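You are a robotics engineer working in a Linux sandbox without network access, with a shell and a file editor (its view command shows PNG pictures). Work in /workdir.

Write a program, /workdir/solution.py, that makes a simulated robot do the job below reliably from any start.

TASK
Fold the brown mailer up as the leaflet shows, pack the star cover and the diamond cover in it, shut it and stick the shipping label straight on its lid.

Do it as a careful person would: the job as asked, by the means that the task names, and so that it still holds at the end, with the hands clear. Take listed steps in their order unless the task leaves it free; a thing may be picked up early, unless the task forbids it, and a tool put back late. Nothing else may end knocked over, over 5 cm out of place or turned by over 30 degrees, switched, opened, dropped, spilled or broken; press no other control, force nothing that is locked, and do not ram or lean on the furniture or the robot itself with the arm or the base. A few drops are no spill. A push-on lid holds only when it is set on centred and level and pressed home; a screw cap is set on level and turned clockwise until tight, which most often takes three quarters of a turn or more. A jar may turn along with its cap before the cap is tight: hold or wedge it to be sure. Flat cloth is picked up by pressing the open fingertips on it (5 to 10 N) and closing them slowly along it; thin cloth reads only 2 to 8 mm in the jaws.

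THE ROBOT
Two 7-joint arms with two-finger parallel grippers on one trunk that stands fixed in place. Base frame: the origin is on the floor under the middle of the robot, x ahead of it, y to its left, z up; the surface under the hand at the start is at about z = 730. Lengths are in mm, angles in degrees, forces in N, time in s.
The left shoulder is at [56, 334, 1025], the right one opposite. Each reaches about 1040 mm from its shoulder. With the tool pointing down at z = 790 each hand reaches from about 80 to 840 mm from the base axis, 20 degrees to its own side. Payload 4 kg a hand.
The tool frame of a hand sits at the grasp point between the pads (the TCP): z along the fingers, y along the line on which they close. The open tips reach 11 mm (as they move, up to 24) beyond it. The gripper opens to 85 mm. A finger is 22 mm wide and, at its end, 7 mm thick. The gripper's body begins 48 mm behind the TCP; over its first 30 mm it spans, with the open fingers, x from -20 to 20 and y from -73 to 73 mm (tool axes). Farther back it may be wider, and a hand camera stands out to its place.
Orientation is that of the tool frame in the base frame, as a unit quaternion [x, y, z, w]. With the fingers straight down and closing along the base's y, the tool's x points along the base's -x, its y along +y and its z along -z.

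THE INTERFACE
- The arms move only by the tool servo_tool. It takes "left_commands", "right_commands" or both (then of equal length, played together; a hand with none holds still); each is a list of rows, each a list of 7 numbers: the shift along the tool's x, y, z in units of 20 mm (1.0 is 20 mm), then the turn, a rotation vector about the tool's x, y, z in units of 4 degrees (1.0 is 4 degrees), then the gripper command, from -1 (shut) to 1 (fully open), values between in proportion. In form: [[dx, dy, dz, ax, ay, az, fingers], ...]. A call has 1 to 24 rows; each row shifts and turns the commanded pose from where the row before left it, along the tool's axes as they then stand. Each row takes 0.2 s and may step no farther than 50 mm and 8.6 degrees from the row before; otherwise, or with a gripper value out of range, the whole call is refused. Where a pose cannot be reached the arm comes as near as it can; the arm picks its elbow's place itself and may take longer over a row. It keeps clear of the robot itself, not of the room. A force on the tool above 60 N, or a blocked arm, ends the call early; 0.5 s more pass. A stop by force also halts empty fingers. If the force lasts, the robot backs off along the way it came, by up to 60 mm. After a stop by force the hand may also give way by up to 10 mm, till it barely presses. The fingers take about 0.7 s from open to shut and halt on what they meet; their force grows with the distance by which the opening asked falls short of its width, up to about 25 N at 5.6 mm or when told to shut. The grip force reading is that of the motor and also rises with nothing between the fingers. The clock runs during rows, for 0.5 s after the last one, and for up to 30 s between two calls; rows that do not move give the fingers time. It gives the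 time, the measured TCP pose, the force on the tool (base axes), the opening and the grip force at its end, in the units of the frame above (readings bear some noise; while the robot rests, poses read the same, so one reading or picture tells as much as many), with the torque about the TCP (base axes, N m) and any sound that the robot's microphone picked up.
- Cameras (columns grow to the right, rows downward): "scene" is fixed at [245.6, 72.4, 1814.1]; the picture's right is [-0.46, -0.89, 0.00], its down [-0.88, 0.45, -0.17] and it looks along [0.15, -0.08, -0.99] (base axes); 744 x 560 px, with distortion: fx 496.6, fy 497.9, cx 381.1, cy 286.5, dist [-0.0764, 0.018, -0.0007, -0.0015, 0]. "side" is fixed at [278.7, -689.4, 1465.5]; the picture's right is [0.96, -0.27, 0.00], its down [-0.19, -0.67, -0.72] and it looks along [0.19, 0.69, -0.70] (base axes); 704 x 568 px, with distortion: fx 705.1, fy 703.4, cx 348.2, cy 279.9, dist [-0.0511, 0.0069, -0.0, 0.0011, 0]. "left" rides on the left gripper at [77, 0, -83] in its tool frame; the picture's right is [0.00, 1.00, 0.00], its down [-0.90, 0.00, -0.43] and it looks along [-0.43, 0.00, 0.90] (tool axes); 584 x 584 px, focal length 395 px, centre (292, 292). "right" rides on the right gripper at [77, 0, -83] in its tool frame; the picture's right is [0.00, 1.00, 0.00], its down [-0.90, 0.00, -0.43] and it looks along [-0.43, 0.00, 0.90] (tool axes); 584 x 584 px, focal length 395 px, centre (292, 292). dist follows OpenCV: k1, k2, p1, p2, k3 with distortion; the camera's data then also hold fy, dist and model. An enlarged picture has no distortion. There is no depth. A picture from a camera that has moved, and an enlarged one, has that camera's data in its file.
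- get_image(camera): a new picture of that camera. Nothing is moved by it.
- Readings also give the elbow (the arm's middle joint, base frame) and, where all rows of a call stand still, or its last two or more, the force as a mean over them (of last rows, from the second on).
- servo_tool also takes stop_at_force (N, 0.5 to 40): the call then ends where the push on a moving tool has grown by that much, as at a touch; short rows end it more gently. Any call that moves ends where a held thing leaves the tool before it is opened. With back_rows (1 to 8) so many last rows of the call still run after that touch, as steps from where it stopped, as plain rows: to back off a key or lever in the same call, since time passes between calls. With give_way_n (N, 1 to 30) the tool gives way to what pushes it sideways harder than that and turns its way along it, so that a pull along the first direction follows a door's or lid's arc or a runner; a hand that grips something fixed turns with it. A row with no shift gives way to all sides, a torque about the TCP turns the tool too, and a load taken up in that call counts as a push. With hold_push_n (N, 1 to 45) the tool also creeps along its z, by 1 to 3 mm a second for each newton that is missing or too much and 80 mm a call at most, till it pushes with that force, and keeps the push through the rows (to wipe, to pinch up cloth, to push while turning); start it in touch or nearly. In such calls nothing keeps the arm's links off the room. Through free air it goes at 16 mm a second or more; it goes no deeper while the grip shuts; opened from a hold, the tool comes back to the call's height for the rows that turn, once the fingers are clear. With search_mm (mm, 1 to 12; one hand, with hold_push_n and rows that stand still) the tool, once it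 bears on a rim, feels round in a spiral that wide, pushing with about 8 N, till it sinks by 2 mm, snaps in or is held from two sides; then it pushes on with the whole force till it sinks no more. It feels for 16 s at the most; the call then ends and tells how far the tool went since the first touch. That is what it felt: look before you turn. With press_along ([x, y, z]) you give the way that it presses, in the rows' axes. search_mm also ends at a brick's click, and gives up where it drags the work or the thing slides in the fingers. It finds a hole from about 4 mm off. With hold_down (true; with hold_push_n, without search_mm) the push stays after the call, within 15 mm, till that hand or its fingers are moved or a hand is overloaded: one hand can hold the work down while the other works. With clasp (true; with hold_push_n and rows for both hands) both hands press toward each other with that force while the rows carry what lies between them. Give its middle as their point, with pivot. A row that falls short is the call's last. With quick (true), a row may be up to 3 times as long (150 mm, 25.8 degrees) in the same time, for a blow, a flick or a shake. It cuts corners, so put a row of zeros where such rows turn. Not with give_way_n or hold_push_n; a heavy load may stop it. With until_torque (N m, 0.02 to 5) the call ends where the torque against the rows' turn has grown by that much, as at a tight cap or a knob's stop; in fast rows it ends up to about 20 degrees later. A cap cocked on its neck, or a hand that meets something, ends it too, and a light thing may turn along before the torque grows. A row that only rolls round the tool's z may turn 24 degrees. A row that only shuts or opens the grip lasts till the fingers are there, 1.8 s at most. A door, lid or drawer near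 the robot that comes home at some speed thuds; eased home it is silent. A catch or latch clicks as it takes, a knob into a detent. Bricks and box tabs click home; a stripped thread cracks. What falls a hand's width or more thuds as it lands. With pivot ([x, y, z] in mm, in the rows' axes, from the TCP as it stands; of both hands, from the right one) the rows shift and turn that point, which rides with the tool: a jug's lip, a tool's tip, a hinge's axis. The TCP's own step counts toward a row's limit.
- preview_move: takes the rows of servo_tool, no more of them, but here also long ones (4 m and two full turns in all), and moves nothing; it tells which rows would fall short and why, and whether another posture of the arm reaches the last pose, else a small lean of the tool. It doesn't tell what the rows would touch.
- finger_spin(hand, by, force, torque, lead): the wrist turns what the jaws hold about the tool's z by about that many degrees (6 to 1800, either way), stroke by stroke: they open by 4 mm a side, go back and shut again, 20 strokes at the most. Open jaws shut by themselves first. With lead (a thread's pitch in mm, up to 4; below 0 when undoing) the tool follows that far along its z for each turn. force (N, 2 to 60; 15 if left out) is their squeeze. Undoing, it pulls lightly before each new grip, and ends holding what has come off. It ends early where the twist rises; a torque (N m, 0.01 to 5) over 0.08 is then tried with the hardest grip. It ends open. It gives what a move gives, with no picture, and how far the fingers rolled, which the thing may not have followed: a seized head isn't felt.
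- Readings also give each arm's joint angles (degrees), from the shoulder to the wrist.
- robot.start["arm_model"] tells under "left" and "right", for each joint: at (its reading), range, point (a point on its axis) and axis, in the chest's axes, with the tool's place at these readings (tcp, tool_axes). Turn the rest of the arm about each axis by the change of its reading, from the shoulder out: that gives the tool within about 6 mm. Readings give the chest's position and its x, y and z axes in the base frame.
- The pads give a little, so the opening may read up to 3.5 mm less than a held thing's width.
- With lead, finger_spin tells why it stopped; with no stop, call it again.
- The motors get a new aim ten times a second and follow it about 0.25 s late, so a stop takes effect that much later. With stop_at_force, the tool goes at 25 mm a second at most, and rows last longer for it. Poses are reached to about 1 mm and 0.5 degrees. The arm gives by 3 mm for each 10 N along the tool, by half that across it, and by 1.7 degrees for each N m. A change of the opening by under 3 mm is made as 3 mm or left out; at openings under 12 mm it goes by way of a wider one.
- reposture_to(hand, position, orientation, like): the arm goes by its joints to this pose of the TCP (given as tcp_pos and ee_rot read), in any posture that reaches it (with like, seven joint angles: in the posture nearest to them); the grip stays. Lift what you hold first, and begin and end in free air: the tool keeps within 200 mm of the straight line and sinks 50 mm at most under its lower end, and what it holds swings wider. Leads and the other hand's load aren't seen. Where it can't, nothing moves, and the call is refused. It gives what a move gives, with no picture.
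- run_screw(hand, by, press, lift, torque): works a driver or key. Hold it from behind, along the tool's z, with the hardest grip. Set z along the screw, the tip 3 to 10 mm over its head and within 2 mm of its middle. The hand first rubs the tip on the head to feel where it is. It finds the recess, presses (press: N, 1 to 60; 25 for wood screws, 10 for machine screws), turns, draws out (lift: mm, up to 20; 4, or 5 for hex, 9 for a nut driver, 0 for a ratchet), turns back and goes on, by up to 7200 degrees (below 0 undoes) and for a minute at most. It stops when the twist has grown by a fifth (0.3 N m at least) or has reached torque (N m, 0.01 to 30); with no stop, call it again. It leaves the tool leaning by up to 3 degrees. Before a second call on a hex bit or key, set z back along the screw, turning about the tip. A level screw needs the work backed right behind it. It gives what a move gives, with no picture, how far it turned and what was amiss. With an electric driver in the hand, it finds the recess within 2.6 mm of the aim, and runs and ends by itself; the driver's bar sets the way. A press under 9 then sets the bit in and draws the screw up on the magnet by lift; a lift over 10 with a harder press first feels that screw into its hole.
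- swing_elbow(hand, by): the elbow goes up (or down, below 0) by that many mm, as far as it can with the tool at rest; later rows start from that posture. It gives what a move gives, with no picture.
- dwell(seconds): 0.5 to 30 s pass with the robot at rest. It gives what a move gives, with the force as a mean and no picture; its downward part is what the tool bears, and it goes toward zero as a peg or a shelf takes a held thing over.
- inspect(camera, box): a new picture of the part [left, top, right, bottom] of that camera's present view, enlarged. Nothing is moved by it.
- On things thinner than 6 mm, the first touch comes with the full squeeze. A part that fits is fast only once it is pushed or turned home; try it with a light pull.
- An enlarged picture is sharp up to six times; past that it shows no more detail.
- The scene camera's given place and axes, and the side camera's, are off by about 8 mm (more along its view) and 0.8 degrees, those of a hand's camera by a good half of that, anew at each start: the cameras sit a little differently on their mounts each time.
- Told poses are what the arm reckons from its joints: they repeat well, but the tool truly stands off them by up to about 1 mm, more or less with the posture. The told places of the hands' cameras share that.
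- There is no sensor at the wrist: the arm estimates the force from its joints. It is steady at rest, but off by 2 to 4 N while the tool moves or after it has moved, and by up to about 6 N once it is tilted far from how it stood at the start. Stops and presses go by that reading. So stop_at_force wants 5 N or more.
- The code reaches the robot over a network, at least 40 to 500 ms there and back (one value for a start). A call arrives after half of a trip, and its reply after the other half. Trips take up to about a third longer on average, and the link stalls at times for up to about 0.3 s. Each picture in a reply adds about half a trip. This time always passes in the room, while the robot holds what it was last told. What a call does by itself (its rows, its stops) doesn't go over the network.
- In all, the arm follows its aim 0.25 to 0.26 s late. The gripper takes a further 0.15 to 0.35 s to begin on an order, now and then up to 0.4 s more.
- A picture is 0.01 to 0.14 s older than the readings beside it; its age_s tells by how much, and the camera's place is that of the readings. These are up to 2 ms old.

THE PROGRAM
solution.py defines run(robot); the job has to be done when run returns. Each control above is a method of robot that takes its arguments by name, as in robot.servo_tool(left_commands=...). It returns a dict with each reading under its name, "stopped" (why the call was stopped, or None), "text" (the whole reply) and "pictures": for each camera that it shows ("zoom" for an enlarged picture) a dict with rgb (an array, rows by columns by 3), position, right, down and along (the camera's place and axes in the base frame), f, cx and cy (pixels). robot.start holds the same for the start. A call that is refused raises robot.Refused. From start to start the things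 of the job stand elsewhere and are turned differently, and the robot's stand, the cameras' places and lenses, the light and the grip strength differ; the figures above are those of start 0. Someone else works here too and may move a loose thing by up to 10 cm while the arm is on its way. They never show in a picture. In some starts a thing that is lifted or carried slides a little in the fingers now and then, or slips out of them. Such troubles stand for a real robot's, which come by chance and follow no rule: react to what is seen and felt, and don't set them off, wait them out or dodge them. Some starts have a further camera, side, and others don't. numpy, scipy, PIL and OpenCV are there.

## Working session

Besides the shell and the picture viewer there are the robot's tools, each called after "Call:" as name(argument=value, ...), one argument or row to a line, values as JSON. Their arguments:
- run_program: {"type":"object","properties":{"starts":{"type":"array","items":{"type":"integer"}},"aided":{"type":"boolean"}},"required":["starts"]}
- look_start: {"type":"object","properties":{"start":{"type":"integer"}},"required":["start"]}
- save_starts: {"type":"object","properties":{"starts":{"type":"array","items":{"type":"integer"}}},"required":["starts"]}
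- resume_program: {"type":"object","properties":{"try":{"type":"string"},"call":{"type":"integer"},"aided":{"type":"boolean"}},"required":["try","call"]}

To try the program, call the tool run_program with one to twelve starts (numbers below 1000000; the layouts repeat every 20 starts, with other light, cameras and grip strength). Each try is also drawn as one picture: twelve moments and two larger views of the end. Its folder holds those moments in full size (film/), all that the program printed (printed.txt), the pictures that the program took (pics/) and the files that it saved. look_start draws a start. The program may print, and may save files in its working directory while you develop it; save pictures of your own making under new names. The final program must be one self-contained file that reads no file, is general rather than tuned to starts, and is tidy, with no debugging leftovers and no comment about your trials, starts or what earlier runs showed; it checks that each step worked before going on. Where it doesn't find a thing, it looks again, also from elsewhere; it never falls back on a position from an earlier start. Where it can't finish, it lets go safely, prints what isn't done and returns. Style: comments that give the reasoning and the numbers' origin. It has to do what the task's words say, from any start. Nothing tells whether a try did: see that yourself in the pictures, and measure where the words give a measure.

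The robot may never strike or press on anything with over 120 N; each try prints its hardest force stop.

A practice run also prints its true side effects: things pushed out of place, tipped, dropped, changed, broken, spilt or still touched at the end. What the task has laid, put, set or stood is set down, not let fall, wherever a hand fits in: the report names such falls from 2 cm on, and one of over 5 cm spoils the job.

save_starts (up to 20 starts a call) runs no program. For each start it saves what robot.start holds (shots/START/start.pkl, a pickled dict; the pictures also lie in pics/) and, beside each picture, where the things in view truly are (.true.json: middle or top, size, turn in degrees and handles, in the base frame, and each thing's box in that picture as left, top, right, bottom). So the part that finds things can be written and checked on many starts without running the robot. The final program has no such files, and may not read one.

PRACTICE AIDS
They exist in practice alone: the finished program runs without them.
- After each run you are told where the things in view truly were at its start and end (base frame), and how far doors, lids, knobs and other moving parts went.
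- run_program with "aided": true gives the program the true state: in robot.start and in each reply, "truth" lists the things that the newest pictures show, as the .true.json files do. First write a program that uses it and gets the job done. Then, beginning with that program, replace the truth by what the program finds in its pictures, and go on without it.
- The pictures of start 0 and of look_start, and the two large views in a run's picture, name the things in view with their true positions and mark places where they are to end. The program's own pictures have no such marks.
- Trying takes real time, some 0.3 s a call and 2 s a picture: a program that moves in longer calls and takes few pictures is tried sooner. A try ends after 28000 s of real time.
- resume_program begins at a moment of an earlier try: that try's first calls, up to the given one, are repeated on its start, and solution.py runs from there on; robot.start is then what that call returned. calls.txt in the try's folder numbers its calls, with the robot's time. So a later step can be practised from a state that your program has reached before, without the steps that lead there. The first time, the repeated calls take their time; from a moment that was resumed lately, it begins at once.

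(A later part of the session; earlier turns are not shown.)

```bash
cd /workdir/dev && sed -n 1,350p c_steps.py
```

```text
# ---------------------------------------------------------------- front and back wall
# A crease springs back to about 0.6 of the angle that it was bent to, and gets
# there only when it is held for some seconds; it does not resist unfolding. So
# every panel is bent far past upright and is never pushed outward afterwards.
# The mailer is so light that one hand has to hold it while the other works.
# Paths are given in the mailer's own axes, for the fingertips.

# Where the mailer is worked on (x of its middle). Hands that lean toward the
# robot need it far enough for their elbows, hands that lean away need it near.
FRONT_WALL_X, SIDES_X, LID_X = 440.0, 505.0, 485.0
HUB_V = 45.0                             # middle of the smallest circle round the flat blank


def wall_axes(angle):
    """Crease point, way up and inward normal of the front wall."""
    return (np.array([0.0, -HALF_V, CARD / 2]), np.array([0.0, -cos(angle), sin(angle)]),
            np.array([0.0, sin(angle), cos(angle)]))


def finger_at(point, axes, grip, toward, step=SLOW, face=0.0):
    """The pose that puts the tip of one finger, the one lying `toward`, on a point.

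    face = 0 means the edge of its pad, face = 1 the edge of its back.
    """
    across = np.sign(axes[:, 1] @ toward) * (grip / 2 + face * FINGER_THICKNESS)
    return tips_at(point, axes, grip, step, (0.0, across))


def touching(hand, spot):
    """Shut fingers stood on a spot; more than 680 mm from its shoulder, the hand has to lean."""
    away = (spot - SHOULDER[hand]) * [1, 1, 0]
    axes = turn(np.cross(away, UP), max(0.0, np.linalg.norm(away) - 680) / 5.5) @ tool_axes(hand, (0, 0, 35))
    lowest_corner = abs(axes[2, :2]) @ [FINGER_HALF_WIDTH, FINGER_THICKNESS]
    return tips_at(spot + lowest_corner * UP, axes, SHUT, SLOW)


def slide_blank(hands, blank, goal):
    """Slide the flat blank with a fingertip in each notch between a back ear and a wing."""
    swing = wrap(goal.yaw - blank.yaw)
    # Each hand takes the notch that lies on its own side halfway through the turn.
    facing = 1 if sin(blank.yaw + swing / 2) < 0 else -1
    paths = {}
    for hand in HANDS:
        track = []
        for part in np.linspace(0, 1, int(abs(swing) // 6) + 2):
            pair = Place((1 - part) * blank.point(0, HUB_V, 0) + part * goal.point(0, HUB_V, 0),
                         blank.yaw + part * swing)
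            # Here the fingers have 2.5 mm of play all round. They bear on the board with 2 N.
            track.append(touching(hand, pair.point(facing * SIDE[hand] * 135.7, 129.6 - HUB_V, -1)))
        paths[hand] = [moved(track[0], 110 * UP, FAST), moved(track[0], 12 * UP, FAST), track[0],
                       *track, track[-1], moved(track[-1], 12 * UP), moved(track[-1], 110 * UP, FAST)]
    hands.move(**paths)


def overhang_blank(bench):
    """Square the blank and let its front wall stick out 13 mm over the board's edge."""
    goal = bench.board.shifted(0, HALF_V + WALL - 13 - BOARD_V)
    for _ in range(7):
        swing, (u, v, _) = wrap(goal.yaw - bench.box.yaw), goal.local(bench.box.origin)
        if abs(swing) < 2.5 and abs(u) < 12 and abs(v) < 5:
            return
        if abs(swing) > 25:
            # Only in the board's middle can the blank turn between the covers and the feeder.
            aim = Place(bench.board.point(6, -10, 0), bench.box.yaw + np.clip(swing, -50, 50)).shifted(0, -HUB_V)
        else:
            # The blank lags behind the fingers by their play.
            aim = goal.shifted(0, np.clip(-v, -3, 3))
        slide_blank(bench.hands, bench.box, aim)
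        bench.box = aim
        bench.stand_back()
    raise Trouble("the blank does not slide to the board's edge")


def wall_pinch(box, angle, grip=SHUT, step=SLOW, out=0.0):
    """The right hand's pose that holds the front wall while it stands at an angle."""
    crease, up, _ = wall_axes(angle)
    return tips_at(box.point(*(crease + [-25, 0, 0] + (28 + out) * up)), box.tool(-up, (-1, 0, 0)), grip, step)


def wall_swing(box, begin, end, press=0.0):
    return [moved(wall_pinch(box, angle), -press * UP)
            for angle in np.linspace(begin, end, int(abs(end - begin) // 7) + 2)[1:]]


def check_pinch(hands, hand, what, layers=1):
    """One layer of card reads 3 mm in the jaws, a double wall with its ears 9.5 mm."""
    if not -2.3 < hands.width(hand) - layers * CARD < 4:
        raise Trouble(f"{what} is not in the {hand} hand's fingers")


def raise_front_wall(bench):
    """The left hand pins the floor; a pad of the right one lifts the wall's edge, then it pinches."""
    def pin(box, height, step=FAST):
        return tips_at(box.point(-80, 24, CARD + height), leaning(box, "left", 35, (1, 0, 0)), 50, step,
                       (-FINGER_HALF_WIDTH, 0))

    def pad(box, radius, angle, step):
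        crease, up, inward = wall_axes(angle)
        spot = crease + [-25, 0, 0] + radius * up - inward * CARD / 2
        return finger_at(box.point(*spot), box.tool((0, sin(15), -cos(15)), (-1, 0, 0)), 64,
                         box.way(0, -1, 0), step)

    def beyond_edge(box, height, step=FAST):
        return moved(pad(box, WALL + 9, -4.2, step), height * UP)

    hands = bench.hands
    box = bench.approach(left=lambda box: pin(box, 70), right=lambda box: beyond_edge(box, 80))
    hands.move(left=[pin(box, 15), pin(box, -10, SLOW)], right=[beyond_edge(box, 20), beyond_edge(box, 0, SLOW)])
    hands.move(right=[pad(box, *row) for row in ((61, -5, CREEP), (57.5, -2, 2), (57, 5, CREEP), (56, 15, CREEP),
                                                 (55, 28, 6), (54, 42, 8), (51, 58, SLOW), (46, 75, SLOW))])
    hands.move(right=[wall_pinch(box, 75, 20, 6), wall_pinch(box, 75)])
    hands.move(left=[pin(box, 15, SLOW), pin(box.shifted(-100, 40), 90)])
    check_pinch(hands, "right", "the front wall")


def take_front_wall(bench):
    angle = bench.folds["front wall"]
    box = bench.approach(right=lambda box: wall_pinch(box, angle, 34, FAST, 80))
    bench.hands.move(right=[wall_pinch(box, angle, 34, FAST, 50), wall_pinch(box, angle, 34, 25)])
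    bench.hands.grip("right", SHUT)
    check_pinch(bench.hands, "right", "the front wall")


def floor_pin(box, hand, out, step=SLOW, wide=False):
    """Both open fingertips on the floor, the wrist leaning over the front wall, clear of the lid."""
    axes = box.tool((0, sin(28), -cos(28)), (0, -1, 0))
    u, v, grip = (0, -20, OPEN) if wide else (SIDE[hand] * 28, -14, 54)
    pose = tips_at(box.point(u, v, CARD), axes, grip, step, (FINGER_HALF_WIDTH, 0))
    return moved(pose, out * (UP if out < 0 else box.way(0, -0.3, 1)))


def lever(box, u, v, w, behind=22, above=18, step=SLOW):
    """The left hand's shut fingers as a nearly level bar, the wrist so many degrees behind and above."""
    # Beyond the ears the wrist need not stay behind them, where the arm would be at full stretch.
    behind = np.interp(u, (-185, -90), (4, behind))
    axes = box.tool((cos(above) * cos(behind), -cos(above) * sin(behind), -sin(above)), UP)
    return tips_at(box.point(u, v, w), axes, SHUT, step)


def get_under_back_wall(bench):
    """Bend the front wall, then lift the blank by it: the back wall has no free edge to take."""
    hands = bench.hands
    # 190 mm from the board's edge, the flat lid still stays short of the leaflet.
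    near = bench.on_board(FRONT_WALL_X, u=14, farthest=190)
    box = bench.on_board(SIDES_X, farthest=190)
    hands.move(right=[wall_pinch(near, 75), *wall_swing(near, 75, 137, press=3)])
    bench.box, bench.folds["front wall"] = box, 82
    hands.move(left=[lever(box, -185, 125, 120, step=FAST), lever(box, -185, 125, 44, step=FAST)])
    hands.wait(6)
    high = wall_pinch(box.shifted(0, 0, 80), 68, step=20)
    hands.move(right=[*wall_swing(near, 137, 80), high._replace(axes=turn(box.way(0, 1, 0), 10) @ high.axes)])
    check_pinch(hands, "right", "the front wall")
    hands.move(left=[lever(box, -125, 116, 41, step=25), lever(box, -80, 112, 27, step=25)])
    hands.move(right=[wall_pinch(box, 98), *(moved(wall_pinch(box, angle), -3 * UP) for angle in (120, 128))],
               left=[lever(box, -80, 108, 50), lever(box, -80, 92, 60), lever(box, -80, 78, 62, 26)])
    hands.move(right=[wall_pinch(box, 105), wall_pinch(box, 82)],
               left=[lever(box, -80, 100, 45), lever(box, -80, 114, 27)])
    check_pinch(hands, "right", "the front wall")
    hands.grip("right", 40)
    hands.move(right=[wall_pinch(box, 82, 40, FAST, 70)])
    bench.folds["back wall"] = max(bench.folds["back wall"], 37)


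def fold_walls(bench):
    """Leaflet, picture 2."""
    hands, folds = bench.hands, bench.folds
    if folds["front wall"] < 50:
        overhang_blank(bench)
        raise_front_wall(bench)
        get_under_back_wall(bench)
    elif folds["front wall"] < 76 or folds["back wall"] < 60:
        take_front_wall(bench)
        get_under_back_wall(bench)
    else:
        box = bench.approach(left=lambda box: lever(box, -190, 120, 120, step=FAST))
        hands.move(left=[lever(box, -190, 120, 48, step=FAST), lever(box, -90, 100, 45, step=25)])
    hands.move(right=[floor_pin(bench.box, "right", *row, wide=True) for row in ((100, FAST), (20, FAST), (-12, SLOW))])
    # The blank may have slid in the fingers. With its floor pinned, the lever bends the back wall to 145 degrees.
    pinned = bench.box
    bench.track(widths=WIDE_FIT)
    box = bench.box
    hands.move(left=[lever(box, *row) for row in ((-80, 95, 45), (-80, 68, 52, 30, 20), (-78, 44, 53, 35, 28),
                                                  (-72, 26, 46, 40, 38), (-70, 12, 34, 45, 46), (-70, 6, 22, 45, 50))])
    hands.wait(10)
    hands.move(left=[lever(box, *row) for row in ((-72, 22, 44, 42, 40), (-78, 44, 55, 35, 28), (-80, 75, 52, 30, 20),
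                                                  (-90, 95, 48), (-190, 120, 48, 22, 18, FAST))])
    hands.move(right=[floor_pin(pinned, "right", *row, wide=True) for row in ((15, SLOW), (110, FAST))])


@contextmanager
def held_at(bench, hand, x, lean=50):
    """One hand takes the open mailer by its front wall, pulls it to its place and holds it there.

    Its wrist leans out to its own side, out of the other hand's way.
    """
    def hold(box, grip=SHUT, step=SLOW, out=0.0):
        crease, up, _ = wall_axes(bench.folds["front wall"])
        wrist = cos(lean) * up + [SIDE[hand] * sin(lean), 0, 0]
        return tips_at(box.point(*(crease + [SIDE[hand] * 30, 0, 0] + 43 * up + out * wrist)),
                       box.tool(-wrist, up), grip, step)

    hands = bench.hands
    box = bench.approach(**{hand: lambda box: hold(box.shifted(0, -15, 20), 30, FAST, 90)})
    hands.move(**{hand: [hold(box, 30, FAST, 60), hold(box, 30, 25)]})
    hands.grip(hand, SHUT)
    check_pinch(hands, hand, "the front wall")
    box = bench.box = bench.on_board(x)
    hands.move(**{hand: [hold(box), hold(box.shifted(0, 0, -2))]})
    yield box
    hands.move(**{hand: [hold(box), *[hold(box, 20)] * 3, hold(box, 20, FAST, 80)]})


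def bring_to(bench, x, slack=20):
    if bench.box.gap(bench.on_board(x)) > slack:
        with held_at(bench, "right", x, lean=15):
            pass
        bench.stand_back()


# ---------------------------------------------------------------- ears and sides

def fold_ears(bench, hand):
    """Leaflet, picture 3. Each ear is swept round its crease, then pinched to 160 degrees against its wall."""
    bring_to(bench, SIDES_X)
    hands, holder = bench.hands, OTHER[hand]
    box = bench.approach(**{holder: lambda box: floor_pin(box, holder, 110, FAST)})
    hands.move(**{holder: [floor_pin(box, holder, 20, FAST), floor_pin(box, holder, -10)]})
    for end in (BACK, FRONT):
        def at(u, v, w, grip=SHUT, step=SLOW, lean=45):
            return tips_at(box.point(SIDE[hand] * u, end * v, w), leaning(box, hand, lean, UP), grip, step)

        hands.move(**{hand: [at(172, 105, 95, step=FAST), at(155, 105, 40, step=FAST),
                             at(142, 95, 24), at(140, 62, 24), at(132, 42, 24),
                             *(at(120, 33 + grip / 2, 22, grip) for grip in (0, 14, 24, 34, 44, 44)),
                             at(72, 53, 20, 44, lean=55)]})
        hands.move(**{hand: [at(72, 53, 20, 16, lean=55)] * 10})
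        hands.move(**{hand: [*(at(72, 60.5 - grip / 2, 20, grip, lean=55) for grip in (20, 25, 30, 35, 40)),
                             at(112, 40, 44, 40, lean=55), at(175, 40, 90, 40, FAST)]})
    hands.move(**{holder: [floor_pin(box, holder, 15), floor_pin(box, holder, 110, FAST)]})


def hold_ears(bench, hand):
    """Pinch the tips of both ears of one side and pull them down, which sets both walls upright."""
    def astride(box, height, grip, step):
        return tips_at(box.point(SIDE[hand] * 100, 7, 22 + height),
                       box.tool((0, sin(30), -cos(30)), (0, -1, 0)), SHUT, step)._replace(grip=grip)

    hands = bench.hands
    box = bench.approach(**{hand: lambda box: astride(box.shifted(0, -15), 90, 44, FAST)})
    hands.move(**{hand: [astride(box, 55, 44, FAST), astride(box, 0, 44, 25)]})
    hands.grip(hand, SHUT)
    check_pinch(hands, hand, "the pair of ears")
    # The ears have to turn between the pads, which takes up to 35 N.
    hands.move(**{hand: [astride(box, -depth, SHUT, CREEP) for depth in (26, 26, 26, 13)]})
    return hands.told[hand]


def straddle(box, hand, grip, w, lean=35, step=SLOW, u=None):
    """Astride a side wall, the outer pad on the wall's outside, the wrist leaning to the front."""
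    u = u or min(100.0, 105.5 - grip / 2)
    return tips_at(box.point(SIDE[hand] * u, 0.45 * lean, w),
                   box.tool((0, sin(lean), -cos(lean)), (0, -1, 0)), grip, step)


def hold_side(bench, hand):
    """Pinch a finished side wall and press it down; gives the pose before the press."""
    hands = bench.hands
    box = bench.approach(**{hand: lambda box: straddle(box.shifted(0, -20), hand, 34, 100, step=FAST, u=100)})
    hands.move(**{hand: [straddle(box.shifted(0, -10), hand, 34, 75, step=25, u=100),
                         straddle(box, hand, 34, 32, step=25, u=100)]})
    hands.grip(hand, SHUT)
    check_pinch(hands, hand, "the side wall", layers=3)
    hands.move(**{hand: [straddle(box, hand, SHUT, 28)]})
    return straddle(box, hand, SHUT, 31)


def fold_side(bench, hand):
    """Leaflet, pictures 4 and 5. Raise a side flap, roll it over the ears and press its tabs home."""
    bring_to(bench, SIDES_X)
    hands, holder, side = bench.hands, OTHER[hand], SIDE[hand]
    other_side_done = bench.folds[holder + " outer wall"] > 70
    hold = (hold_side if other_side_done else hold_ears)(bench, holder)
    box, pressed = bench.box, hands.told[holder]

    def blade(u, w, step):
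        return tips_at(box.point(side * u, 0, w), leaning(box, hand, 35, UP), SHUT, step)

    def upper_finger(u, w, lean=40, grip=38):
        return finger_at(box.point(side * u, 0, w), leaning(box, hand, lean), grip, box.way(-side, 0, 0))

    def canted(w, angle, grip=14):
        """The palm meets the wall's top at w = 13."""
        pose = straddle(box, hand, grip, 13, step=CREEP)
        return moved(turned(pose, box.point(side * 100, 0, 30), box.way(0, -side, 0), angle), (w - 13) * UP)

    if bench.folds[hand + " outer wall"] < 30:
        # Tipped by 19 degrees about its far edge, the mailer lets the fingers under the flap.
        tipped = turned(hold._replace(step=SLOW), box.point(-side * HALF_U, 0, 0), box.way(0, -side, 0), 19)
        hands.move(**{holder: [tipped], hand: [blade(268, 105, FAST)]})
        hands.move(**{hand: [blade(236, 50, 25), blade(208, 50, SLOW)]})
        hands.move(**{holder: [pressed._replace(step=SLOW)], hand: [blade(175, 70, SLOW)]})
        check_pinch(hands, holder, "the mailer", layers=3 if other_side_done else 1)
        rise = [tips_at(box.point(side * 150, 0, 82), leaning(box, hand, 40), SHUT, SLOW),
                upper_finger(135, 92), upper_finger(105, 95), upper_finger(84, 90)]
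    else:
        # A flap that was rolled before and sprang back stands low and hooked.
        rise = [upper_finger(160, 110), upper_finger(140, 66), upper_finger(105, 76), upper_finger(84, 80)]
    hands.move(**{hand: [*rise, upper_finger(70, 76, 30, 42), upper_finger(64, 60, 12, 42)]})
    if not other_side_done:
        # The ears are covered now. Let the walls spring back, or the roll will land on their edges.
        hands.move(**{holder: [*[pressed._replace(grip=16)] * 4, moved(pressed, -7 * UP, grip=16)]})
    hands.heard = ""
    # The jaws stay wide on the way down, or the inner wall's foot wedges on the floor.
    hands.move(**{hand: [straddle(box, hand, *row, step=6) for row in (
        (42, 51, 6), (37, 49, 12), (32, 46, 18), (27, 44, 24), (23, 42, 30), (27, 34), (30, 27), (30, 18))]})
    for cant in (10, 13, 7):
        # A squeeze brings the tabs over their slots, but holds the wall too fast.
        # Canted jaws bear on its foot alone and ease off as they are righted,
        # while the palm presses on its top with 40 N.
        hands.move(**{hand: [straddle(box, hand, grip, 18) for grip in (25, 20, 15, SHUT, SHUT, SHUT)]})
        hands.move(**{hand: [canted(17, cant), canted(-5, cant), *(canted(-6, angle) for angle in range(cant, 0, -1)),
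                             *(canted(w, 0, 17.5) for w in (-7, -8, -8.5, -9))]})
        hands.move(**{hand: [straddle(box, hand, 17.5, 18)]})
        if "click" in hands.heard:
            break
    else:
        hands.move(**{hand: [straddle(box, hand, 40, 30), straddle(box, hand, 70, 60, u=85),
                             straddle(box, hand, OPEN, 110, u=110)]})
        raise Trouble("its tabs did not click home")
    for each in (holder, hand):
        hands.grip(each, 30)
    hands.move(**{each: [moved(hands.told[each], box.axes @ [0, -15, 100], 25)] for each in HANDS})
    if not other_side_done:
        # Tipping has bent the far flap up a little.
        bench.folds[holder + " outer wall"] = 3


# ---------------------------------------------------------------- the lid

def forward(elevation):
    """A direction that points to the robot and so many degrees upward."""
    return np.array([0.0, -cos(elevation), sin(elevation)])


def flap_crease(u, opening):
    """A point on the lid's front crease; the lid's opening is 0 when shut and 90 when upright."""
    return np.array([u, HALF_V, CARD / 2 + WALL]) + LID * forward(opening)
```

```bash
cd /workdir/dev && sed -n 350,700p c_steps.py; cat d_job.py
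```

```text
def lid_opening(folds):
    return 180 - folds["back wall"] - folds["lid"]


def fold_wing(bench, hand):
    """Leaflet, picture 6. Turn a wing in by its corner, then pinch it to 160 degrees against the lid."""
    hands, side = bench.hands, SIDE[hand]

    def corner(opening, fold, grip=SHUT, out=0.0, step=SLOW):
        along = forward(opening)
        across = cos(fold) * np.array([side, 0, 0]) + sin(fold) * forward(opening - 90)
        wrist = cos(40) * along + sin(40) * across
        spot = flap_crease(side * 92, opening) - 49 * along + 32 * across + out * wrist
        return tips_at(box.point(*spot), box.tool(-wrist, along), SHUT, step)._replace(grip=grip)

    def front_pad(u, v, grip=60, step=SLOW, w=0):
        """The front finger's pad at u beyond the crease and v before the upright lid."""
        return tips_at(box.point(side * (92 + u), HALF_V - v + grip / 2, 120 + w),
                       leaning(box, hand, 55, UP), grip, step)

    bring_to(bench, LID_X, slack=45)
    with held_at(bench, OTHER[hand], LID_X) as box:
        opening, begin = lid_opening(bench.folds), bench.folds[hand + " wing"]
        if begin < 64:
            hands.move(**{hand: [corner(opening, begin, 70, 70, FAST), corner(opening, begin, 70, 0, 25)]})
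            hands.grip(hand, SHUT)
            check_pinch(hands, hand, "the wing")
            hands.move(**{hand: [corner(np.interp(fold - begin, (0, 55), (opening, 90)), fold)
                                 for fold in (*np.arange(begin, 120, 7), 119)]})
            hands.wait(5)
            hands.move(**{hand: [corner(90, fold) for fold in range(112, 64, -7)]})
            hands.grip(hand, 24)
            hands.move(**{hand: [corner(90, 70, 24, 55, 25)]})
        hands.move(**{hand: [front_pad(75, 50, step=FAST, w=40), front_pad(50, 27, step=25)]})
        hands.move(**{hand: [*(front_pad(-12, 28, grip) for grip in (60, 50, 40, 31, 31)), front_pad(-28, 28, 31)]})
        hands.move(**{hand: [front_pad(-28, grip - 2.5, grip) for grip in (28, 22, 17, 13, 13)]})
        # It has to end a little past square, or its edge will catch on the side wall's top.
        hands.wait(4)
        hands.move(**{hand: [*(front_pad(-28, grip - 2, grip) for grip in (16.5, 20, 25, 30, 35, 40)),
                             front_pad(15, 38, 40), front_pad(80, 38, 40, FAST)]})


def fold_flap(bench):
    """Leaflet, picture 6. The right hand bends the tuck flap by 100 degrees, leaning the lid back for room."""
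    def pinch(opening, fold, tips=18, grip=SHUT, step=SLOW):
        along = forward(opening - fold)
        return tips_at(box.point(*(flap_crease(55, opening) + tips * along)),
                       box.tool(-along, (-1, 0, 0)), SHUT, step)._replace(grip=grip)

    hands = bench.hands
    bring_to(bench, LID_X, slack=45)
    with held_at(bench, "left", LID_X) as box:
        begin = lid_opening(bench.folds), bench.folds["flap"]
        above = pinch(*begin, 75, OPEN, FAST)
        hands.move(right=[moved(above, box.axes @ [110, -20, 0]), above, pinch(*begin, 18, OPEN, 25)])
        hands.grip("right", SHUT)
        check_pinch(hands, "right", "the tuck flap")
        hands.move(right=[pinch(*angles) for angles in np.linspace(begin, (128, 102), 11)])
        hands.wait(6)
        hands.move(right=[pinch(*angles) for angles in np.linspace((128, 102), (110, 56), 6)])
        hands.grip("right", 30)
        clear = pinch(110, 56, 75, 30, 25)
        hands.move(right=[clear, moved(clear, box.axes @ [150, -40, 0], FAST)])


def shut_lid(bench):
    """Leaflet, picture 7. The right hand lowers the lid and steers the flap in; the left one backs the box."""
    def on_lid(opening):
        return flap_crease(10, opening) - 42 * forward(opening) + CARD / 2 * forward(opening + 90)

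    def on_flap(opening, fold):
        return flap_crease(10, opening) + 36 * forward(opening - fold) + CARD / 2 * forward(opening - fold + 90)

    def tilted(box, lean):
        return box.tool((0, sin(lean), -cos(lean)), (-1, 0, 0))

    def push(box, opening, step=SLOW):
        """Pushed from above on the flap, which gives a little, the light box neither tips nor slides.

        The jaws are wide, so that the rear fingertip stays off the flap: dragged over it, it would curl.
        """
        spot = on_flap(opening, np.interp(opening, (42, 75, 90), (72, 62, 56)))
        return finger_at(box.point(*spot), tilted(box, np.interp(opening, (42, 90), (-8, 15))), 68,
                         box.way(0, -1, 0), step, face=np.interp(opening, (60, 75), (0, 1)))

    def astride(opening, fold, step=SLOW):
        """One fingertip on the lid, the other on the flap: closing the jaws bends the flap."""
        rear, front = on_lid(opening), on_flap(opening, fold)
        return tips_at(box.point(*(front + rear) / 2), box.tool(np.cross([1, 0, 0], front - rear), (-1, 0, 0)),
                       np.linalg.norm(front - rear), step)

    def backstop(ahead, out=0.0, step=SLOW):
        axes = box.tool((cos(35) * cos(35), -cos(35) * sin(35), -sin(35)), UP)
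        return tips_at(box.point(1, HALF_V + 10.8 - ahead, 42) - out * axes[:, 2], axes, SHUT, step)

    def check_free(reached, widest):
        """A lid that comes down freely pushes back with under 8 N, and leaves the fingertips straight."""
        if np.linalg.norm(hands.force("right")) > 14 or hands.width("right") > widest:
            hands.move(right=[*reached, *(push(box, opening) for opening in range(52, 113, 10))], left=[backstop(-10)])
            hands.move(right=[push(box.shifted(170, 45, 10), 112, FAST)], left=[backstop(-10, 90, 25)])
            if not reached:
                bench.folds.update({hand + " wing": 75 for hand in HANDS})
            raise Trouble(f"{'the flap' if reached else 'a wing'} meets a wall")

    hands = bench.hands
    if lid_opening(bench.folds) > 70:
        for hand in HANDS:
            if bench.folds[hand + " wing"] < 83:
                fold_wing(bench, hand)
                bench.folds[hand + " wing"] = 93
                bench.stand_back()
        bring_to(bench, LID_X)
    box = bench.approach(right=lambda box: push(box.shifted(170, 45, 10), 112, FAST))
    hands.move(right=[push(box.shifted(0, 45), 112, FAST), *(push(box, opening) for opening in range(112, 61, -10))])
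    hands.move(left=[moved(backstop(-15, 60, FAST), box.axes @ [-130, 0, 40]), backstop(-15, 30, FAST),
                     backstop(-10), backstop(0, step=CREEP)])
    if np.linalg.norm(hands.force("left")) > 15:
        raise Trouble("the left hand does not get behind the mailer")
    hands.move(right=[*(push(box, opening) for opening in (58, 54, 50, 46, 42, 42)), astride(42, 72)])
    check_free([], 71)
    # Bent to 120 degrees, the flap's edge hangs just inside the front wall.
    hands.move(right=[astride(42, fold) for fold in (80, 88, 96, 104, 112, 120, 120)],
               left=[backstop(ahead) for ahead in (1, 2, 3, 4, 5, 6, 7)])
    hands.move(right=[astride(opening, 120, step=6) for opening in (35, 27, 19)])
    check_free([astride(42, 120), astride(42, 72)], 49)
    hands.move(right=[finger_at(box.point(*on_lid(opening)), tilted(box, lean), grip, box.way(0, 1, 0))
                      for opening, lean, grip in ((18, 30, 44), (17, 22, 48), (16, 14, 56), (14, 4, 60), (11, -4, 60),
                                                  (7, -8, 60), (3, -10, 60), (-2, -10, 60), (-7, -10, 60))])
    hands.wait(5)
    hands.move(left=[backstop(-10, 20)])
    hands.move(right=[moved(hands.told["right"], 20 * UP, CREEP), moved(hands.told["right"], 90 * UP, FAST)],
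               left=[backstop(-10, 90, 25)])


# ---------------------------------------------------------------- the covers

ASTRIDE_COVER, ON_COVER = 70.0, 2 * COVER_U - 6      # openings of the jaws


def loose_covers(bench, near_yaw=-30):
    """The covers that the left hand's camera shows outside the mailer, the nearest to it first."""
    grid = plan_grid(bench.board.point(0, 0, COVER_HEIGHT - 4), BOARD_V + 40, BOARD_U + 120, cell=2)
    covers = [cover for cover in find_covers(bench.eyes.look("left"), grid, near_yaw)
              if (abs(bench.box.local(cover.origin)[:2]) > [HALF_U, HALF_V]).any()]
    return sorted(covers, key=lambda cover: np.linalg.norm(cover.origin - bench.box.origin))


def cover_grip(cover, height, grip, step=FAST):
    """The fingertips reach down to 4 mm over the cover's underside, which is at that height."""
    return tips_at(cover.point(0, 0, 4 + height), cover.tool((0, 0, -1), (0, -1, 0)),
                   2 * COVER_U, step)._replace(grip=grip)


def room_for_fingers(cover, other):
    """How far from its middle a cover must be taken for the fingers to miss the other one."""
    fingers = cuboid(ASTRIDE_COVER / 2 + FINGER_THICKNESS, FINGER_HALF_WIDTH, 0, 0)
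    for along in sorted(range(-70, 71, 10), key=abs):
        corners = other.local(cover.shifted(0, along).put(fingers))[:, :2]
        if (abs(corners) > [COVER_U + 7, COVER_V + 7]).any(axis=1).all():
            return along
    return 0


def holds_cover(hands):
    return abs(hands.width("left") - 2 * COVER_U) < 4


def grip_cover(hands, cover):
    """Go down astride a cover and grip it, unless a finger meets something."""
    hands.move(left=[cover_grip(cover, 22, ASTRIDE_COVER, SLOW)])
    before = hands.force("left")
    hands.move(left=[cover_grip(cover, 6, ASTRIDE_COVER, 6)])
    if (hands.force("left") - before)[2] < 7:
        hands.move(left=[cover_grip(cover, 0, grip) for grip in (ASTRIDE_COVER, ASTRIDE_COVER, *[ON_COVER] * 3)])
    return holds_cover(hands)


def take_cover(bench):
    """Look over the board for the next cover, look again on the way down, and grip its middle."""
    hands = bench.hands
    for u, v in ((-320, -70), (-280, -100), (-220, -20), (-80, -140)) * 2:
        hands.move(left=[cover_grip(bench.board.shifted(u, v), 250, SHUT)])
        cover, *others = loose_covers(bench) or [None]
        for height in (110, 26):
            if cover:
                hands.move(left=[cover_grip(cover, height, ASTRIDE_COVER)])
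                cover = next((seen for seen in loose_covers(bench, cover.yaw) if seen.gap(cover) < 20), None)
        along = room_for_fingers(cover, others[0]) if cover and others else 0
        if cover and grip_cover(hands, cover.shifted(0, along)):
            if not along:
                return cover
            # Drawn aside by its free end, it can be taken properly next time.
            aside = cover.shifted(-30 * np.sign(cover.local(others[0].origin)[0]), along)
            hands.move(left=[cover_grip(aside, 0, ON_COVER, 6)])
        hands.grip("left", ASTRIDE_COVER)
        hands.move(left=[moved(hands.told["left"], 60 * UP, 25)])
    raise Trouble("no cover is to be had on the board")


def lengthwise(box, u=0.0, v=0.0, w=0.0):
    """The place of a cover that lies along the mailer."""
    return Place(box.point(u, v, w), box.yaw + 90)


def carry_cover(bench, cover):
    """Lay the gripped cover into the mailer. With or without it, the hand leaves by the way it came."""
    def over(box, u, v, w, grip=ON_COVER, step=FAST):
        return cover_grip(lengthwise(box, u, v), w, grip, step)

    hands = bench.hands
    # It is carried low wherever the mailer is not in the way, so that it cannot fall far.
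    u, _, w = bench.box.local(cover.origin)
    height = 24 if u < -195 else 84
    hands.move(left=[moved(hands.told["left"], (height - w) * UP, SLOW)])
    box = bench.approach(carrying="left", left=lambda box: over(box, -215, -45, height, step=25))
    if not holds_cover(hands):
        hands.move(left=[over(box, -215, -45, 110)])
        return
    # The wings will pass its ends with 6 mm to spare, so make up for any slide in the fingers.
    box = box.shifted(cover_slide(bench.eyes.look("left"), lengthwise(box, -215, -45, height + COVER_HEIGHT - 4)), 0)
    # It passes before the lid's wings, and only then goes back between them.
    hands.move(left=[over(box, -215, -45, 84), over(box, -45, -45, 84), over(box, 0, -2, 76),
                     over(box, 0, -2, WALL - 10, step=SLOW)])
    if holds_cover(hands):
        # With the cover less than 13 mm over the floor, the finger links would bear on the walls.
        hands.move(left=[over(box, 0, -2, CARD + max(13, COVER_HEIGHT * bench.covers_packed + 1), step=6)])
    hands.grip("left", 60)
    hands.move(left=[over(box, 0, -2, WALL - 10, 60, SLOW), over(box, 0, -2, 76, 60, 25), over(box, 0, -20, 92, 60),
                     over(box, 0, -60, 110, 60)])


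def pack_cover(bench):
    """The left hand packs a cover, looks where it lies, and takes it again if it has fallen on a wall."""
    bring_to(bench, LID_X)
    hands, cover = bench.hands, take_cover(bench)
    for _ in range(3):
        carry_cover(bench, cover)
        views = []
        for u in (-60, -160):
            hands.move(left=[cover_grip(lengthwise(bench.box, u, -60), 190, OPEN)])
            views.append(bench.eyes.look("left"))
        top = cover_in_space(views, lengthwise(bench.box), CARD + COVER_HEIGHT * bench.covers_packed + 9)
        if top is None:
            break
        if (abs(bench.box.local(top.put(cuboid(0, COVER_V, 0, 0)))) < [HALF_U, HALF_V, WALL - 5]).all():
            bench.covers_packed += 1
            return
        cover = top.shifted(0, 0, -COVER_HEIGHT)
        if cover.origin[2] < BOARD_TOP + 8:
            break
        hands.move(left=[cover_grip(cover, 70, ASTRIDE_COVER)])
        if not grip_cover(hands, cover):
            hands.move(left=[cover_grip(cover, 70, ASTRIDE_COVER, SLOW)])
            break
    raise Trouble("the cover does not lie in the mailer")


# ---------------------------------------------------------------- the label

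def label_pinch(place, slope, shift, grip=SHUT, step=SLOW, out=0.0):
    """The right hand holds the label's near right corner from the side, that end raised by `slope`."""
    tilt = turn((-1, 0, 0), slope)
    axes = place.tool(tilt @ [-cos(20), sin(20), 0], tilt @ [0, 1, 0])
    spot = np.array([LABEL_U - 17, 9 - LABEL_V, 0]) + shift
    return moved(tips_at(place.point(*spot), axes, SHUT, step), -out * axes[:, 2], grip=grip)


def find_label(bench):
    """The white label on its dark feeder, seen by the right hand from above."""
    level = bench.board.shifted(0, 0, FEEDER_HEIGHT)
    for u, v, w in ((330, -40, 150), (260, -20, 220), (380, -90, 220)):
        bench.hands.move(right=[tips_at(level.point(u, v, w), level.tool((0, sin(10), -cos(10)), (0, -1, 0)), OPEN)])
        view = bench.eyes.look("right")
        guess = search(view, view.bright(), lambda place: [place.put(LABEL)],
                       plan_grid(level.point(300, -50, 0), 200, 200), level.yaw + np.arange(-45, 46, 5), rim=3)[0]
        label = fit_flat(LABEL, guess, [(view, view.bright())])
        if label:
            return label
    raise Trouble("the label is not to be seen")


def peel_label(bench):
    """Take the label by the corner that sticks out of the feeder; only from a corner does it peel."""
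    hands, label = bench.hands, find_label(bench)
    # Pointing sideways with its camera away from the robot, the hand needs the elbow far out.
    hands.reposture("right", label_pinch(label, 0, (0, 0, 140), out=70), (-55, 78, -5, 88, -47, 92, 75))
    hands.move(right=[label_pinch(label, 0, (0, 0, 100), 24, FAST, 50), label_pinch(label, 0, (0, 0, 3), 24, 25, 45)])
    view = bench.eyes.zoom(label.put(LABEL), 50)
    again = fit_flat(LABEL, label, [(view, view.bright())])
    if again is None or again.gap(label) > 12:
        raise Trouble("the label is not where it was seen")
    hands.move(right=[label_pinch(label, 0, (0, 0, w), grip) for grip, w in ((24, 3), (18, 2), (13, 1), *[(SHUT, 1)] * 4)])
    before = hands.force("right")
    hands.move(right=[label_pinch(label, w, (0, 0, w)) for w in (*range(2, 11), 10, 10)])
    # Peeling takes up to 10 N and is over by now; from 14 N on, the feeder would tip.
    if np.linalg.norm(hands.force("right") - before) > 9:
        hands.move(right=[label_pinch(label, 0, (0, 0, 1), step=CREEP)])
        raise Trouble("the label does not come off its feeder")
    hands.move(right=[label_pinch(label, slope, (0, v, w), step=step)
                      for slope, v, w, step in ((12, 1, 12, 6), (15, 2, 22, 6), (15, 3, 40, 6), (15, 0, 80, SLOW))])
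    if hands.width("right") < 0.15:
        raise Trouble("the label is not in the fingers")


def stick_label(bench):
    """Leaflet, picture 8. Lay the label on from its far edge, pin it, let go and press it down all over."""
    def spot(box):
        # A little right of the middle, so that the hand stays clear of the lid.
        return box.shifted(10, 0, WALL + CARD)

    def lowered(slope, height, grip=SHUT):
        """The far edge stays put while the held corner comes down on an arc of 82 mm about it."""
        shift = np.array([0, 82 - np.sqrt(82 ** 2 - height ** 2), height])
        return label_pinch(lid, slope, shift + grip / 2 * np.array([0, sin(slope), cos(slope)]), grip, CREEP)

    def dab(u, v, w, step=SLOW):
        return tips_at(lid.point(u, v, w), leaning(lid, "left", 20, UP), SHUT, step)

    hands = bench.hands
    lid = spot(bench.approach(carrying="right", right=lambda box: label_pinch(spot(box), 15, (0, 0, 88), step=25)))
    if hands.width("right") < 0.15:
        raise Trouble("the label is not in the fingers")
    hands.move(right=[label_pinch(lid, 20, (0, 14, 65))])
    hands.move(right=[lowered(20, 55), lowered(20, 46), lowered(26, 36), lowered(31, 29)])
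    hands.move(left=[dab(-15, 25, 40, FAST), dab(-15, 25, 10), dab(-15, 25, -4, CREEP)])
    hands.move(right=[lowered(31, 29, grip) for grip in (7, 14, 14)])
    hands.move(right=[moved(hands.told["right"], lid.axes @ shift, step) for shift, step in (
        ((10, -34, 0), CREEP), ((20, -67, 0), SLOW), ((120, -70, 70), FAST))])
    presses = [dab(-15, 25, 10)]
    for row, v in enumerate((36, 18, 0, -18, -36)):
        for u in (-38, -13, 13, 38)[::(-1) ** row]:
            # The near end may still stand up; 4 mm too deep is a press of some 10 N.
            presses += [dab(u, v, 12, 25), dab(u, v, 2), dab(u, v, -4), dab(u, v, -4), dab(u, v, 12, 25)]
    hands.move(left=[*presses, dab(-60, 0, 70, FAST)])


# ---------------------------------------------------------------- the job

# `creases` gives the angles at which a step leaves its panels after springing
# back; it has worked if they are seen no more than `slack` degrees short of them.
Step = namedtuple("Step", "name work creases slack", defaults=({}, 0))

STEPS = [
    Step("find the blank", Bench.survey),
    Step("fold the front and back walls", fold_walls, {"back wall": 82, "front wall": 82, "lid": -22}, 8),
    *(Step(f"fold the {hand} ears", partial(fold_ears, hand=hand),
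           {f"{hand} back ear": 88, f"{hand} front ear": 88}, 20) for hand in HANDS),
    *(Step(f"fold the {hand} side", partial(fold_side, hand=hand),
           {f"{hand} outer wall": 90, f"{hand} wall top": 90, f"{hand} inner wall": 90,
            "back wall": 89, "front wall": 89}, 15) for hand in HANDS[::-1]),
    *(Step(f"fold the {hand} wing", partial(fold_wing, hand=hand),
           {"lid": -8, f"{hand} wing": 93}, 15) for hand in HANDS),
    Step("fold the tuck flap", fold_flap, {"lid": -15, "flap": 56}, 15),
    Step("pack the first cover", pack_cover),
    Step("pack the second cover", pack_cover),
    Step("shut the lid", shut_lid, {"lid": 89, "flap": 90}, 5),
    Step("peel off the label", peel_label),
    Step("stick on the label", stick_label),
]
ATTEMPTS = 4


def let_go(hands):
    """Ease the fingers open, then draw one hand after the other back along its own axis and up."""
    with suppress(Trouble, hands.robot.Refused):
        hands.move(**{hand: [hands.told[hand]._replace(grip=min(OPEN, hands.width(hand) + more))
                             for more in (12, 20, 28, 28, 28)] for hand in HANDS})
    for hand in sorted(HANDS, key=lambda hand: -hands.told[hand].tcp[2]):
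        back = moved(hands.told[hand], 15 * UP - 100 * hands.told[hand].axes[:, 2], SLOW)
        with suppress(Trouble, hands.robot.Refused):
            hands.move(**{hand: [back, moved(back, max(0.0, BOARD_TOP + 170 - back.tcp[2]) * UP, 25)]})


def carry_out(bench, step, again):
    if again and step.work is not Bench.survey:
        bench.stand_back(step.creases)
    step.work(bench)
    if step.work is peel_label:
        return
    bench.folds.update(step.creases)
    bench.stand_back(step.creases)
    for name, angle in step.creases.items():
        if angle > 0 and bench.folds[name] < angle - step.slack:
            raise Trouble(f"the {name} stands at {bench.folds[name]:.0f} degrees")


def run(robot):
    bench = Bench(robot)
    for number, step in enumerate(STEPS):
        for attempt in range(ATTEMPTS):
            try:
                carry_out(bench, step, again=attempt > 0)
                break
            except (Trouble, robot.Refused) as trouble:
                print(f"Trying to {step.name}: {trouble}")
                let_go(bench.hands)
        else:
            print("Not done:", ", ".join(step.name for step in STEPS[number:]))
            return
    print("The mailer is folded, packed, shut and labelled.")
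```

```bash
cd /workdir/dev && cat dbg.py t.py gx.sh log.sh x1.py ed.py viz.py mont.py
```

```text
# ---- development only
np.set_printoptions(precision=1,suppress=True,linewidth=200)
import builtins, traceback, pickle, sys, time
MOCK=globals().get('MOCK',False)
_log=open(globals().get('LOGFILE','log.txt'),'w')
def log(*a): _log.write(' '.join(str(x) for x in a)+'\n'); _log.flush()
def print(*a): builtins.print(*a); log('PRINT',*a)
TH={}; NC=[0]; _call=Hands.call; HH=[]; READ={}; T0=time.time()
def _note(r):
    for t in r.get('truth',[]) or []: TH[t['name'].replace('brown mailer ','')]=dict(t,nc=NC[0])
def caller():
    f=sys._getframe(2)
    while f.f_code.co_name in('_play','move','grip','wait','reposture','_c','_track','track','<genexpr>'): f=f.f_back
    return f'{f.f_code.co_name}:{f.f_lineno-f.f_code.co_firstlineno}'
def _c(s,control,**k):
    r=_call(s,control,**k); NC[0]+=1; _note(r)
    if control in('get_image','inspect'): READ[NC[0]]=(k['camera'],{a:b for a,b in s.reading.items() if a.startswith(('left','right'))}); return r
    if control=='reposture_to': log('  reposture',NC[0],k['hand'])
    if r.get('stopped'): log('  stopped:',r['stopped'][11:75])
    for l in r['text'].split('\n'):
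        if l.strip() and not l.startswith(('time_s','left_','right_','chest','left joints','right joints','stopped')): log('  !',NC[0],l[:220].replace('approached as far as the arm can','').replace('(1 is at the shoulder)',''))
    return r
Hands.call=_c
_move=Hands.move
def move(s,**p):
    try: return _move(s,**p)
    finally: show(caller(),[h for h in HANDS if h in p or np.linalg.norm(s.force(h))>8])
Hands.move=move
_init=Hands.__init__
def _i(s,robot): _init(s,robot); _note(robot.start); HH[:]=[s]
Hands.__init__=_i
LASTA={}
def short(n): return ''.join(w[0] for w in n.replace('lid wing','wing').replace('tuck ','').replace('flap','t f').split())
def astr():
    A={short(n):round(t['now']) for n,t in sorted(TH.items()) if 'now' in t and t['nc']==NC[0]}
    for k,n in(('M','brown mailer'),('S','star cover'),('D','diamond cover'),('L','shipping label'),('Fe','label feeder'),('B','white work board')):
        m=TH.get(n)
        if m and m['nc']==NC[0]: A[k]=f"({I(m['centre'])}){m['yaw']:.0f}"+(f"t{m['tilt']}" if m.get('tilt') else '')
    out=[f'{k}={v}' for k,v in A.items() if (v!=LASTA.get(k) if isinstance(v,str) else abs(v-LASTA.get(k,0))>1)]
    LASTA.update({k:v for k,v in A.items() if f'{k}={v}' in out})
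    return ' '.join(out)
def I(a): return ','.join(str(int(round(x))) for x in a)
def show(tag,hs=HANDS):
    s=HH[0]
    log(f"[{NC[0]} {s.reading['time_s']:.0f}s]",tag,*[f"{h[0]}:d{I(s.measured(h)[0]-s.told[h].tcp)} F{I(s.force(h))} w{s.width(h):.1f}" for h in hs],astr(),s.robot.report() if MOCK else '')
    if MOCK: s.robot.snap(f'{NC[0]} {tag}')
_fm=fit_mailer; LASTFIT=[None]
def fit_mailer(*a,**k): LASTFIT[0]=_fm(*a,**k); return LASTFIT[0]
_tr=Bench.track; TRACKS=[]
def state(b): return dict(board=(b.board.origin.tolist(),float(b.board.yaw)),box=(b.box.origin.tolist(),float(b.box.yaw)),folds={k:float(v) for k,v in b.folds.items()},packed=b.covers_packed,mounts={k:v.tolist() for k,v in b.eyes.mounts.items()},whites={k:v.tolist() for k,v in b.eyes.whites.items()})
def _track(b,*a,**k):
    z=state(b); n0=NC[0]; ok=_tr(b,*a,**k); s=LASTFIT[0]; m=TH.get('brown mailer')
    TRACKS.append(dict(z,calls=(n0+1,NC[0]),who=caller(),args=a,truth={n:t for n,t in TH.items() if t['nc']>n0}))
    T={short(n):t['now'] for n,t in TH.items() if 'now' in t and t['nc']>n0}
    err=f"err {(s.place.origin-m['centre'])[:2]} {wrap(s.place.yaw-m['yaw']):.1f}" if m and m['nc']>n0 else f'at {s.place.origin[:2]} {s.place.yaw:.1f}'
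    log(f'   SEE {NC[0]} ag {s.agreement:.2f}',err,*[f'{short(n)}={v:.0f}'+(f'/{T[short(n)]:.0f}' if short(n) in T else '') for n,v in s.folds.items() if (a and n in a[0]) or abs(v-T.get(short(n),v))>5])
    return ok
Bench.track=_track
_co=carry_out
def carry_out(b,step,again):
    log('===',step.name,'again'*again); _co(b,step,again); i=ALL.index(step)+1
    log(f'--- step {i} ends at call {NC[0]}, real {time.time()-T0:.0f}s q',*[I(b.hands.reading[h+'_joint angles']) for h in HANDS])
    text=f'CALL0={NC[0]}\nSTATE='+repr(state(b))+'\n'
    if MOCK: SAVE(i,text)
    else: open(f'stage{i}.txt','w').write(text)
ALL=list(STEPS); _run=run; _bi=Bench.__init__
def _b(b,robot):
    _bi(b,robot); NC[0]=CALL0
    if STATE:
        b.board,b.box,b.folds,b.covers_packed=Place(*STATE['board']),Place(*STATE['box']),STATE['folds'],STATE['packed']
        for k,v in STATE['mounts'].items(): b.eyes.mounts[k][:]=v
        b.eyes.whites={k:np.float32(v) for k,v in STATE['whites'].items()}; b.eyes.ground=plan_grid(b.board.origin,BOARD_V,BOARD_U); b.eyes.brink=[b.board.point(u,-BOARD_V,0) for u in(-450,450)]; b.eyes.look('scene')
Bench.__init__=_b
def run(robot):
    STEPS[:]=ALL[FIRST:LAST]
    try: _run(robot)
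    except Exception: print(traceback.format_exc()[-900:])
    finally:
        if not MOCK: pickle.dump((READ,TRACKS),open('looks.pkl','wb'))
_fo=fit_outline; LASTO=[None]
def fit_outline(*a,**k): LASTO[0]=_fo(*a,**k); return LASTO[0]
_ff=fit_flat
def fit_flat(solid,*a,**k):
    r=_ff(solid,*a,**k); f=LASTO[0]; n='white work board' if solid is BOARD else 'shipping label'; t=TH.get(n,dict(centre=[0,0],yaw=0))
    if solid is BOARD: s=LASTFIT[0]; log(f"   SEE {NC[0]} calib ag {s.agreement:.2f} err {(s.place.origin-TH['brown mailer']['centre'])[:2]}")
    log(f"   SEE {NC[0]} {n[-5:]} ag {f.agreement:.2f} doubt {f.doubt} err {f.values-[*t['centre'][:2],t['yaw']]}"); return r
_lc=loose_covers
_ce=cover_slide; _cs=cover_in_space
def cover_slide(*a): r=_ce(*a); log('   SEE slide',r); return r
def cover_in_space(*a):
    t=time.process_time(); r=_cs(*a); log(f'   SEE {NC[0]} in space',r and (r.point(0,0,-9.5),r.pitch),*[TH[n]['centre'] for n in('star cover','diamond cover')],f'{time.process_time()-t:.1f}s'); return r
def loose_covers(b,*a):
    r=_lc(b,*a); out=[]
    for c in r:
        t=min((TH[n] for n in('star cover','diamond cover')),key=lambda t:np.linalg.norm(c.origin-t['centre'])); out.append(f"{t['name'][:4]} {(c.origin-t['centre'])[:2]} {wrap(2*(c.yaw-t['yaw']))/2:.1f}")
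    log(f'   SEE {NC[0]} covers',*out); return r
import sys,pickle,os
sys.path.insert(0,'/workdir/dev'); from mock import *
# usage: t.py start first last [sheet kwargs] [mock kwargs] ; log in /tmp/mlog{start}.txt
st,a,b=map(int,sys.argv[1:4]); kw=eval(f'dict({sys.argv[4]})') if len(sys.argv)>4 else {}; mk=eval(f'dict({sys.argv[5]})') if len(sys.argv)>5 else {}
r=Mock(st,**mk)
G=dict(MOCK=True,LOGFILE=f'/tmp/mlog{st}.txt',FIRST=a,LAST=b,CALL0=0,STATE=None,SAVE=lambda i,t:pickle.dump((r.save(),t),open(f'/tmp/m{st}_{i}.pkl','wb')))
src=''.join(open('/workdir/dev/'+f).read() for f in'a_base.py b_model.py b_vision.py b_bench.py c_steps.py d_job.py dbg.py'.split()); open(f'/tmp/all{st}.py','w').write(src)
exec(compile(src,f'/tmp/all{st}.py','exec'),G); G['ATTEMPTS']=int(os.environ.get('TRIES',2))
if a>0: z,t=pickle.load(open(f'/tmp/m{st}_{a}.pkl','rb')); r.load(z); exec(t,G)
G['run'](r)
if kw:
    sel=kw.pop('sel',None); r.sheet([f for f in r.frames if int(f[2].split()[0]) in sel] if sel else None,**kw)
#!/bin/bash
# gx.sh file runfolder stage call0 : one-off experiment x(bench) resumed at call0 with the state of that stage
cd /workdir/dev
( cat a_base.py b_model.py b_vision.py b_bench.py c_steps.py d_job.py dbg.py; echo "CALL0=0; STATE=None"; [ -n "$3" ] && cat ../runs/$2*/stage$3.txt; [ -n "$4" ] && echo "CALL0=$4"; cat $1
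cat <<'P'
NS=[0]
def snap(b,*cams):
    for c in cams:
        p=b.hands.reading['pictures'].get(c) or b.hands.call('get_image',camera=c)['pictures'][c]
        NS[0]+=1; cv2.imwrite(f'x{NS[0]:02d}_{c}.png',p['rgb'][...,::-1])
def zoomsnap(b,cam,pt,half):
    p=b.hands.robot.start['pictures'].get(cam) or b.hands.call('get_image',camera=cam)['pictures'][cam]; b.hands.robot.start['pictures'][cam]=p
    s=(np.array(pt)-p['position'])@np.column_stack([p[n] for n in('right','down','along')]); c=np.array([p['cx'],p['cy']])+p['f']*s[:2]/s[2]; h=half*p['f']/s[2]
    NS[0]+=1; cv2.imwrite(f'x{NS[0]:02d}_{cam}.png',b.hands.call('inspect',camera=cam,box=[int(x) for x in(*(c-h),*(c+h))])['pictures']['zoom']['rgb'][...,::-1])
def run(robot):
    b=Bench(robot)
    try: x(b)
    except Exception: print(traceback.format_exc()[-900:])
P
) > ../solution.py
python3 -m py_compile ../solution.py
#!/bin/bash
rm -f /tmp/a.png; cd /workdir; for d in $(ls -d runs/*|tail -${1:-1}); do echo $d; cut -c1-220 $d/log.txt; done; date +%T
d=$(ls -d runs/*|tail -1); f=$(ls $d/x*.png 2>/dev/null); [ -n "$f" ] && python3 dev/mont.py ${2:-3} ${3:-400} $f
def x(b):
    m=Hands.move
    def mv(s,**p):
        m(s,**p)
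        if 'right' in p and len(p['right']) in (7,3):
            pt=b.box.point(0,-10,100)
            zoomsnap(b,'side',pt,130); snap(b,'right')
    Hands.move=mv
    shut_lid(b)
import sys
def sub(f,a,b):
    s=open(f).read()
    assert s.count(a)==1,(f,s.count(a),a[:60])
    open(f,'w').write(s.replace(a,b))
def between(f,a,z,b):
    s=open(f).read(); assert s.count(a)==1,(f,s.count(a),a[:60]); i=s.index(a); j=s.index(z,i+1)
    open(f,'w').write(s[:i]+b+s[j:])
import numpy as np, cv2
def overlay(G,fields,solids,size=420,cols=3,path='/tmp/a.png'):
    ims=[]
    for v,f in fields:
        c=v.colours; g=c[...,2]; im=np.clip(np.exp(np.dstack([g-c[...,1],g,g+c[...,0]]))*200,0,255).astype(np.uint8)
        im[np.isnan(f)]=im[np.isnan(f)]//2+np.uint8([60,0,40]); k=size/max(im.shape[:2]); im=cv2.resize(im,None,fx=k,fy=k,interpolation=cv2.INTER_AREA)
        b,n=G['outline_points'](v,solids)
        if len(b):
            p,d=v.project(b@np.vstack(solids)); sc=d/v.focal[0]; m=sc*G['edge_offsets'](f,p,n,int(4.5/np.median(sc))+2)
            for q,e in zip(p,m):
                if abs(q).max()<3000: cv2.circle(im,tuple(map(int,q*k)),1,(255,200,0) if np.isnan(e) else (0,220,0) if abs(e)<2.5 else (0,0,255),-1)
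        o=np.zeros((size,size,3),np.uint8); o[:im.shape[0],:im.shape[1]]=im; ims.append(o)
    if path is None: return ims
    ims+=[ims[0]*0]*(-len(ims)%cols); cv2.imwrite(path,np.vstack([np.hstack(ims[i:i+cols]) for i in range(0,len(ims),cols)]))
import sys,glob
from PIL import Image,ImageDraw
# usage: mont.py cols width files...
cols=int(sys.argv[1]); W=int(sys.argv[2]); fs=sys.argv[3:]
ims=[Image.open(f).convert('RGB') for f in fs]
ims=[i.resize((W,int(i.height*W/i.width)),Image.LANCZOS) for i in ims]
H=max(i.height for i in ims)
M=Image.new('RGB',(W*min(cols,len(ims)),H*((len(ims)+cols-1)//cols)))
for k,i in enumerate(ims):
    ImageDraw.Draw(i).text((4,4),'/'.join(fs[k].split('/')[-3::2]),fill=(255,0,0)); M.paste(i,((k%cols)*W,(k//cols)*H))
M.save('/tmp/a.png')
```

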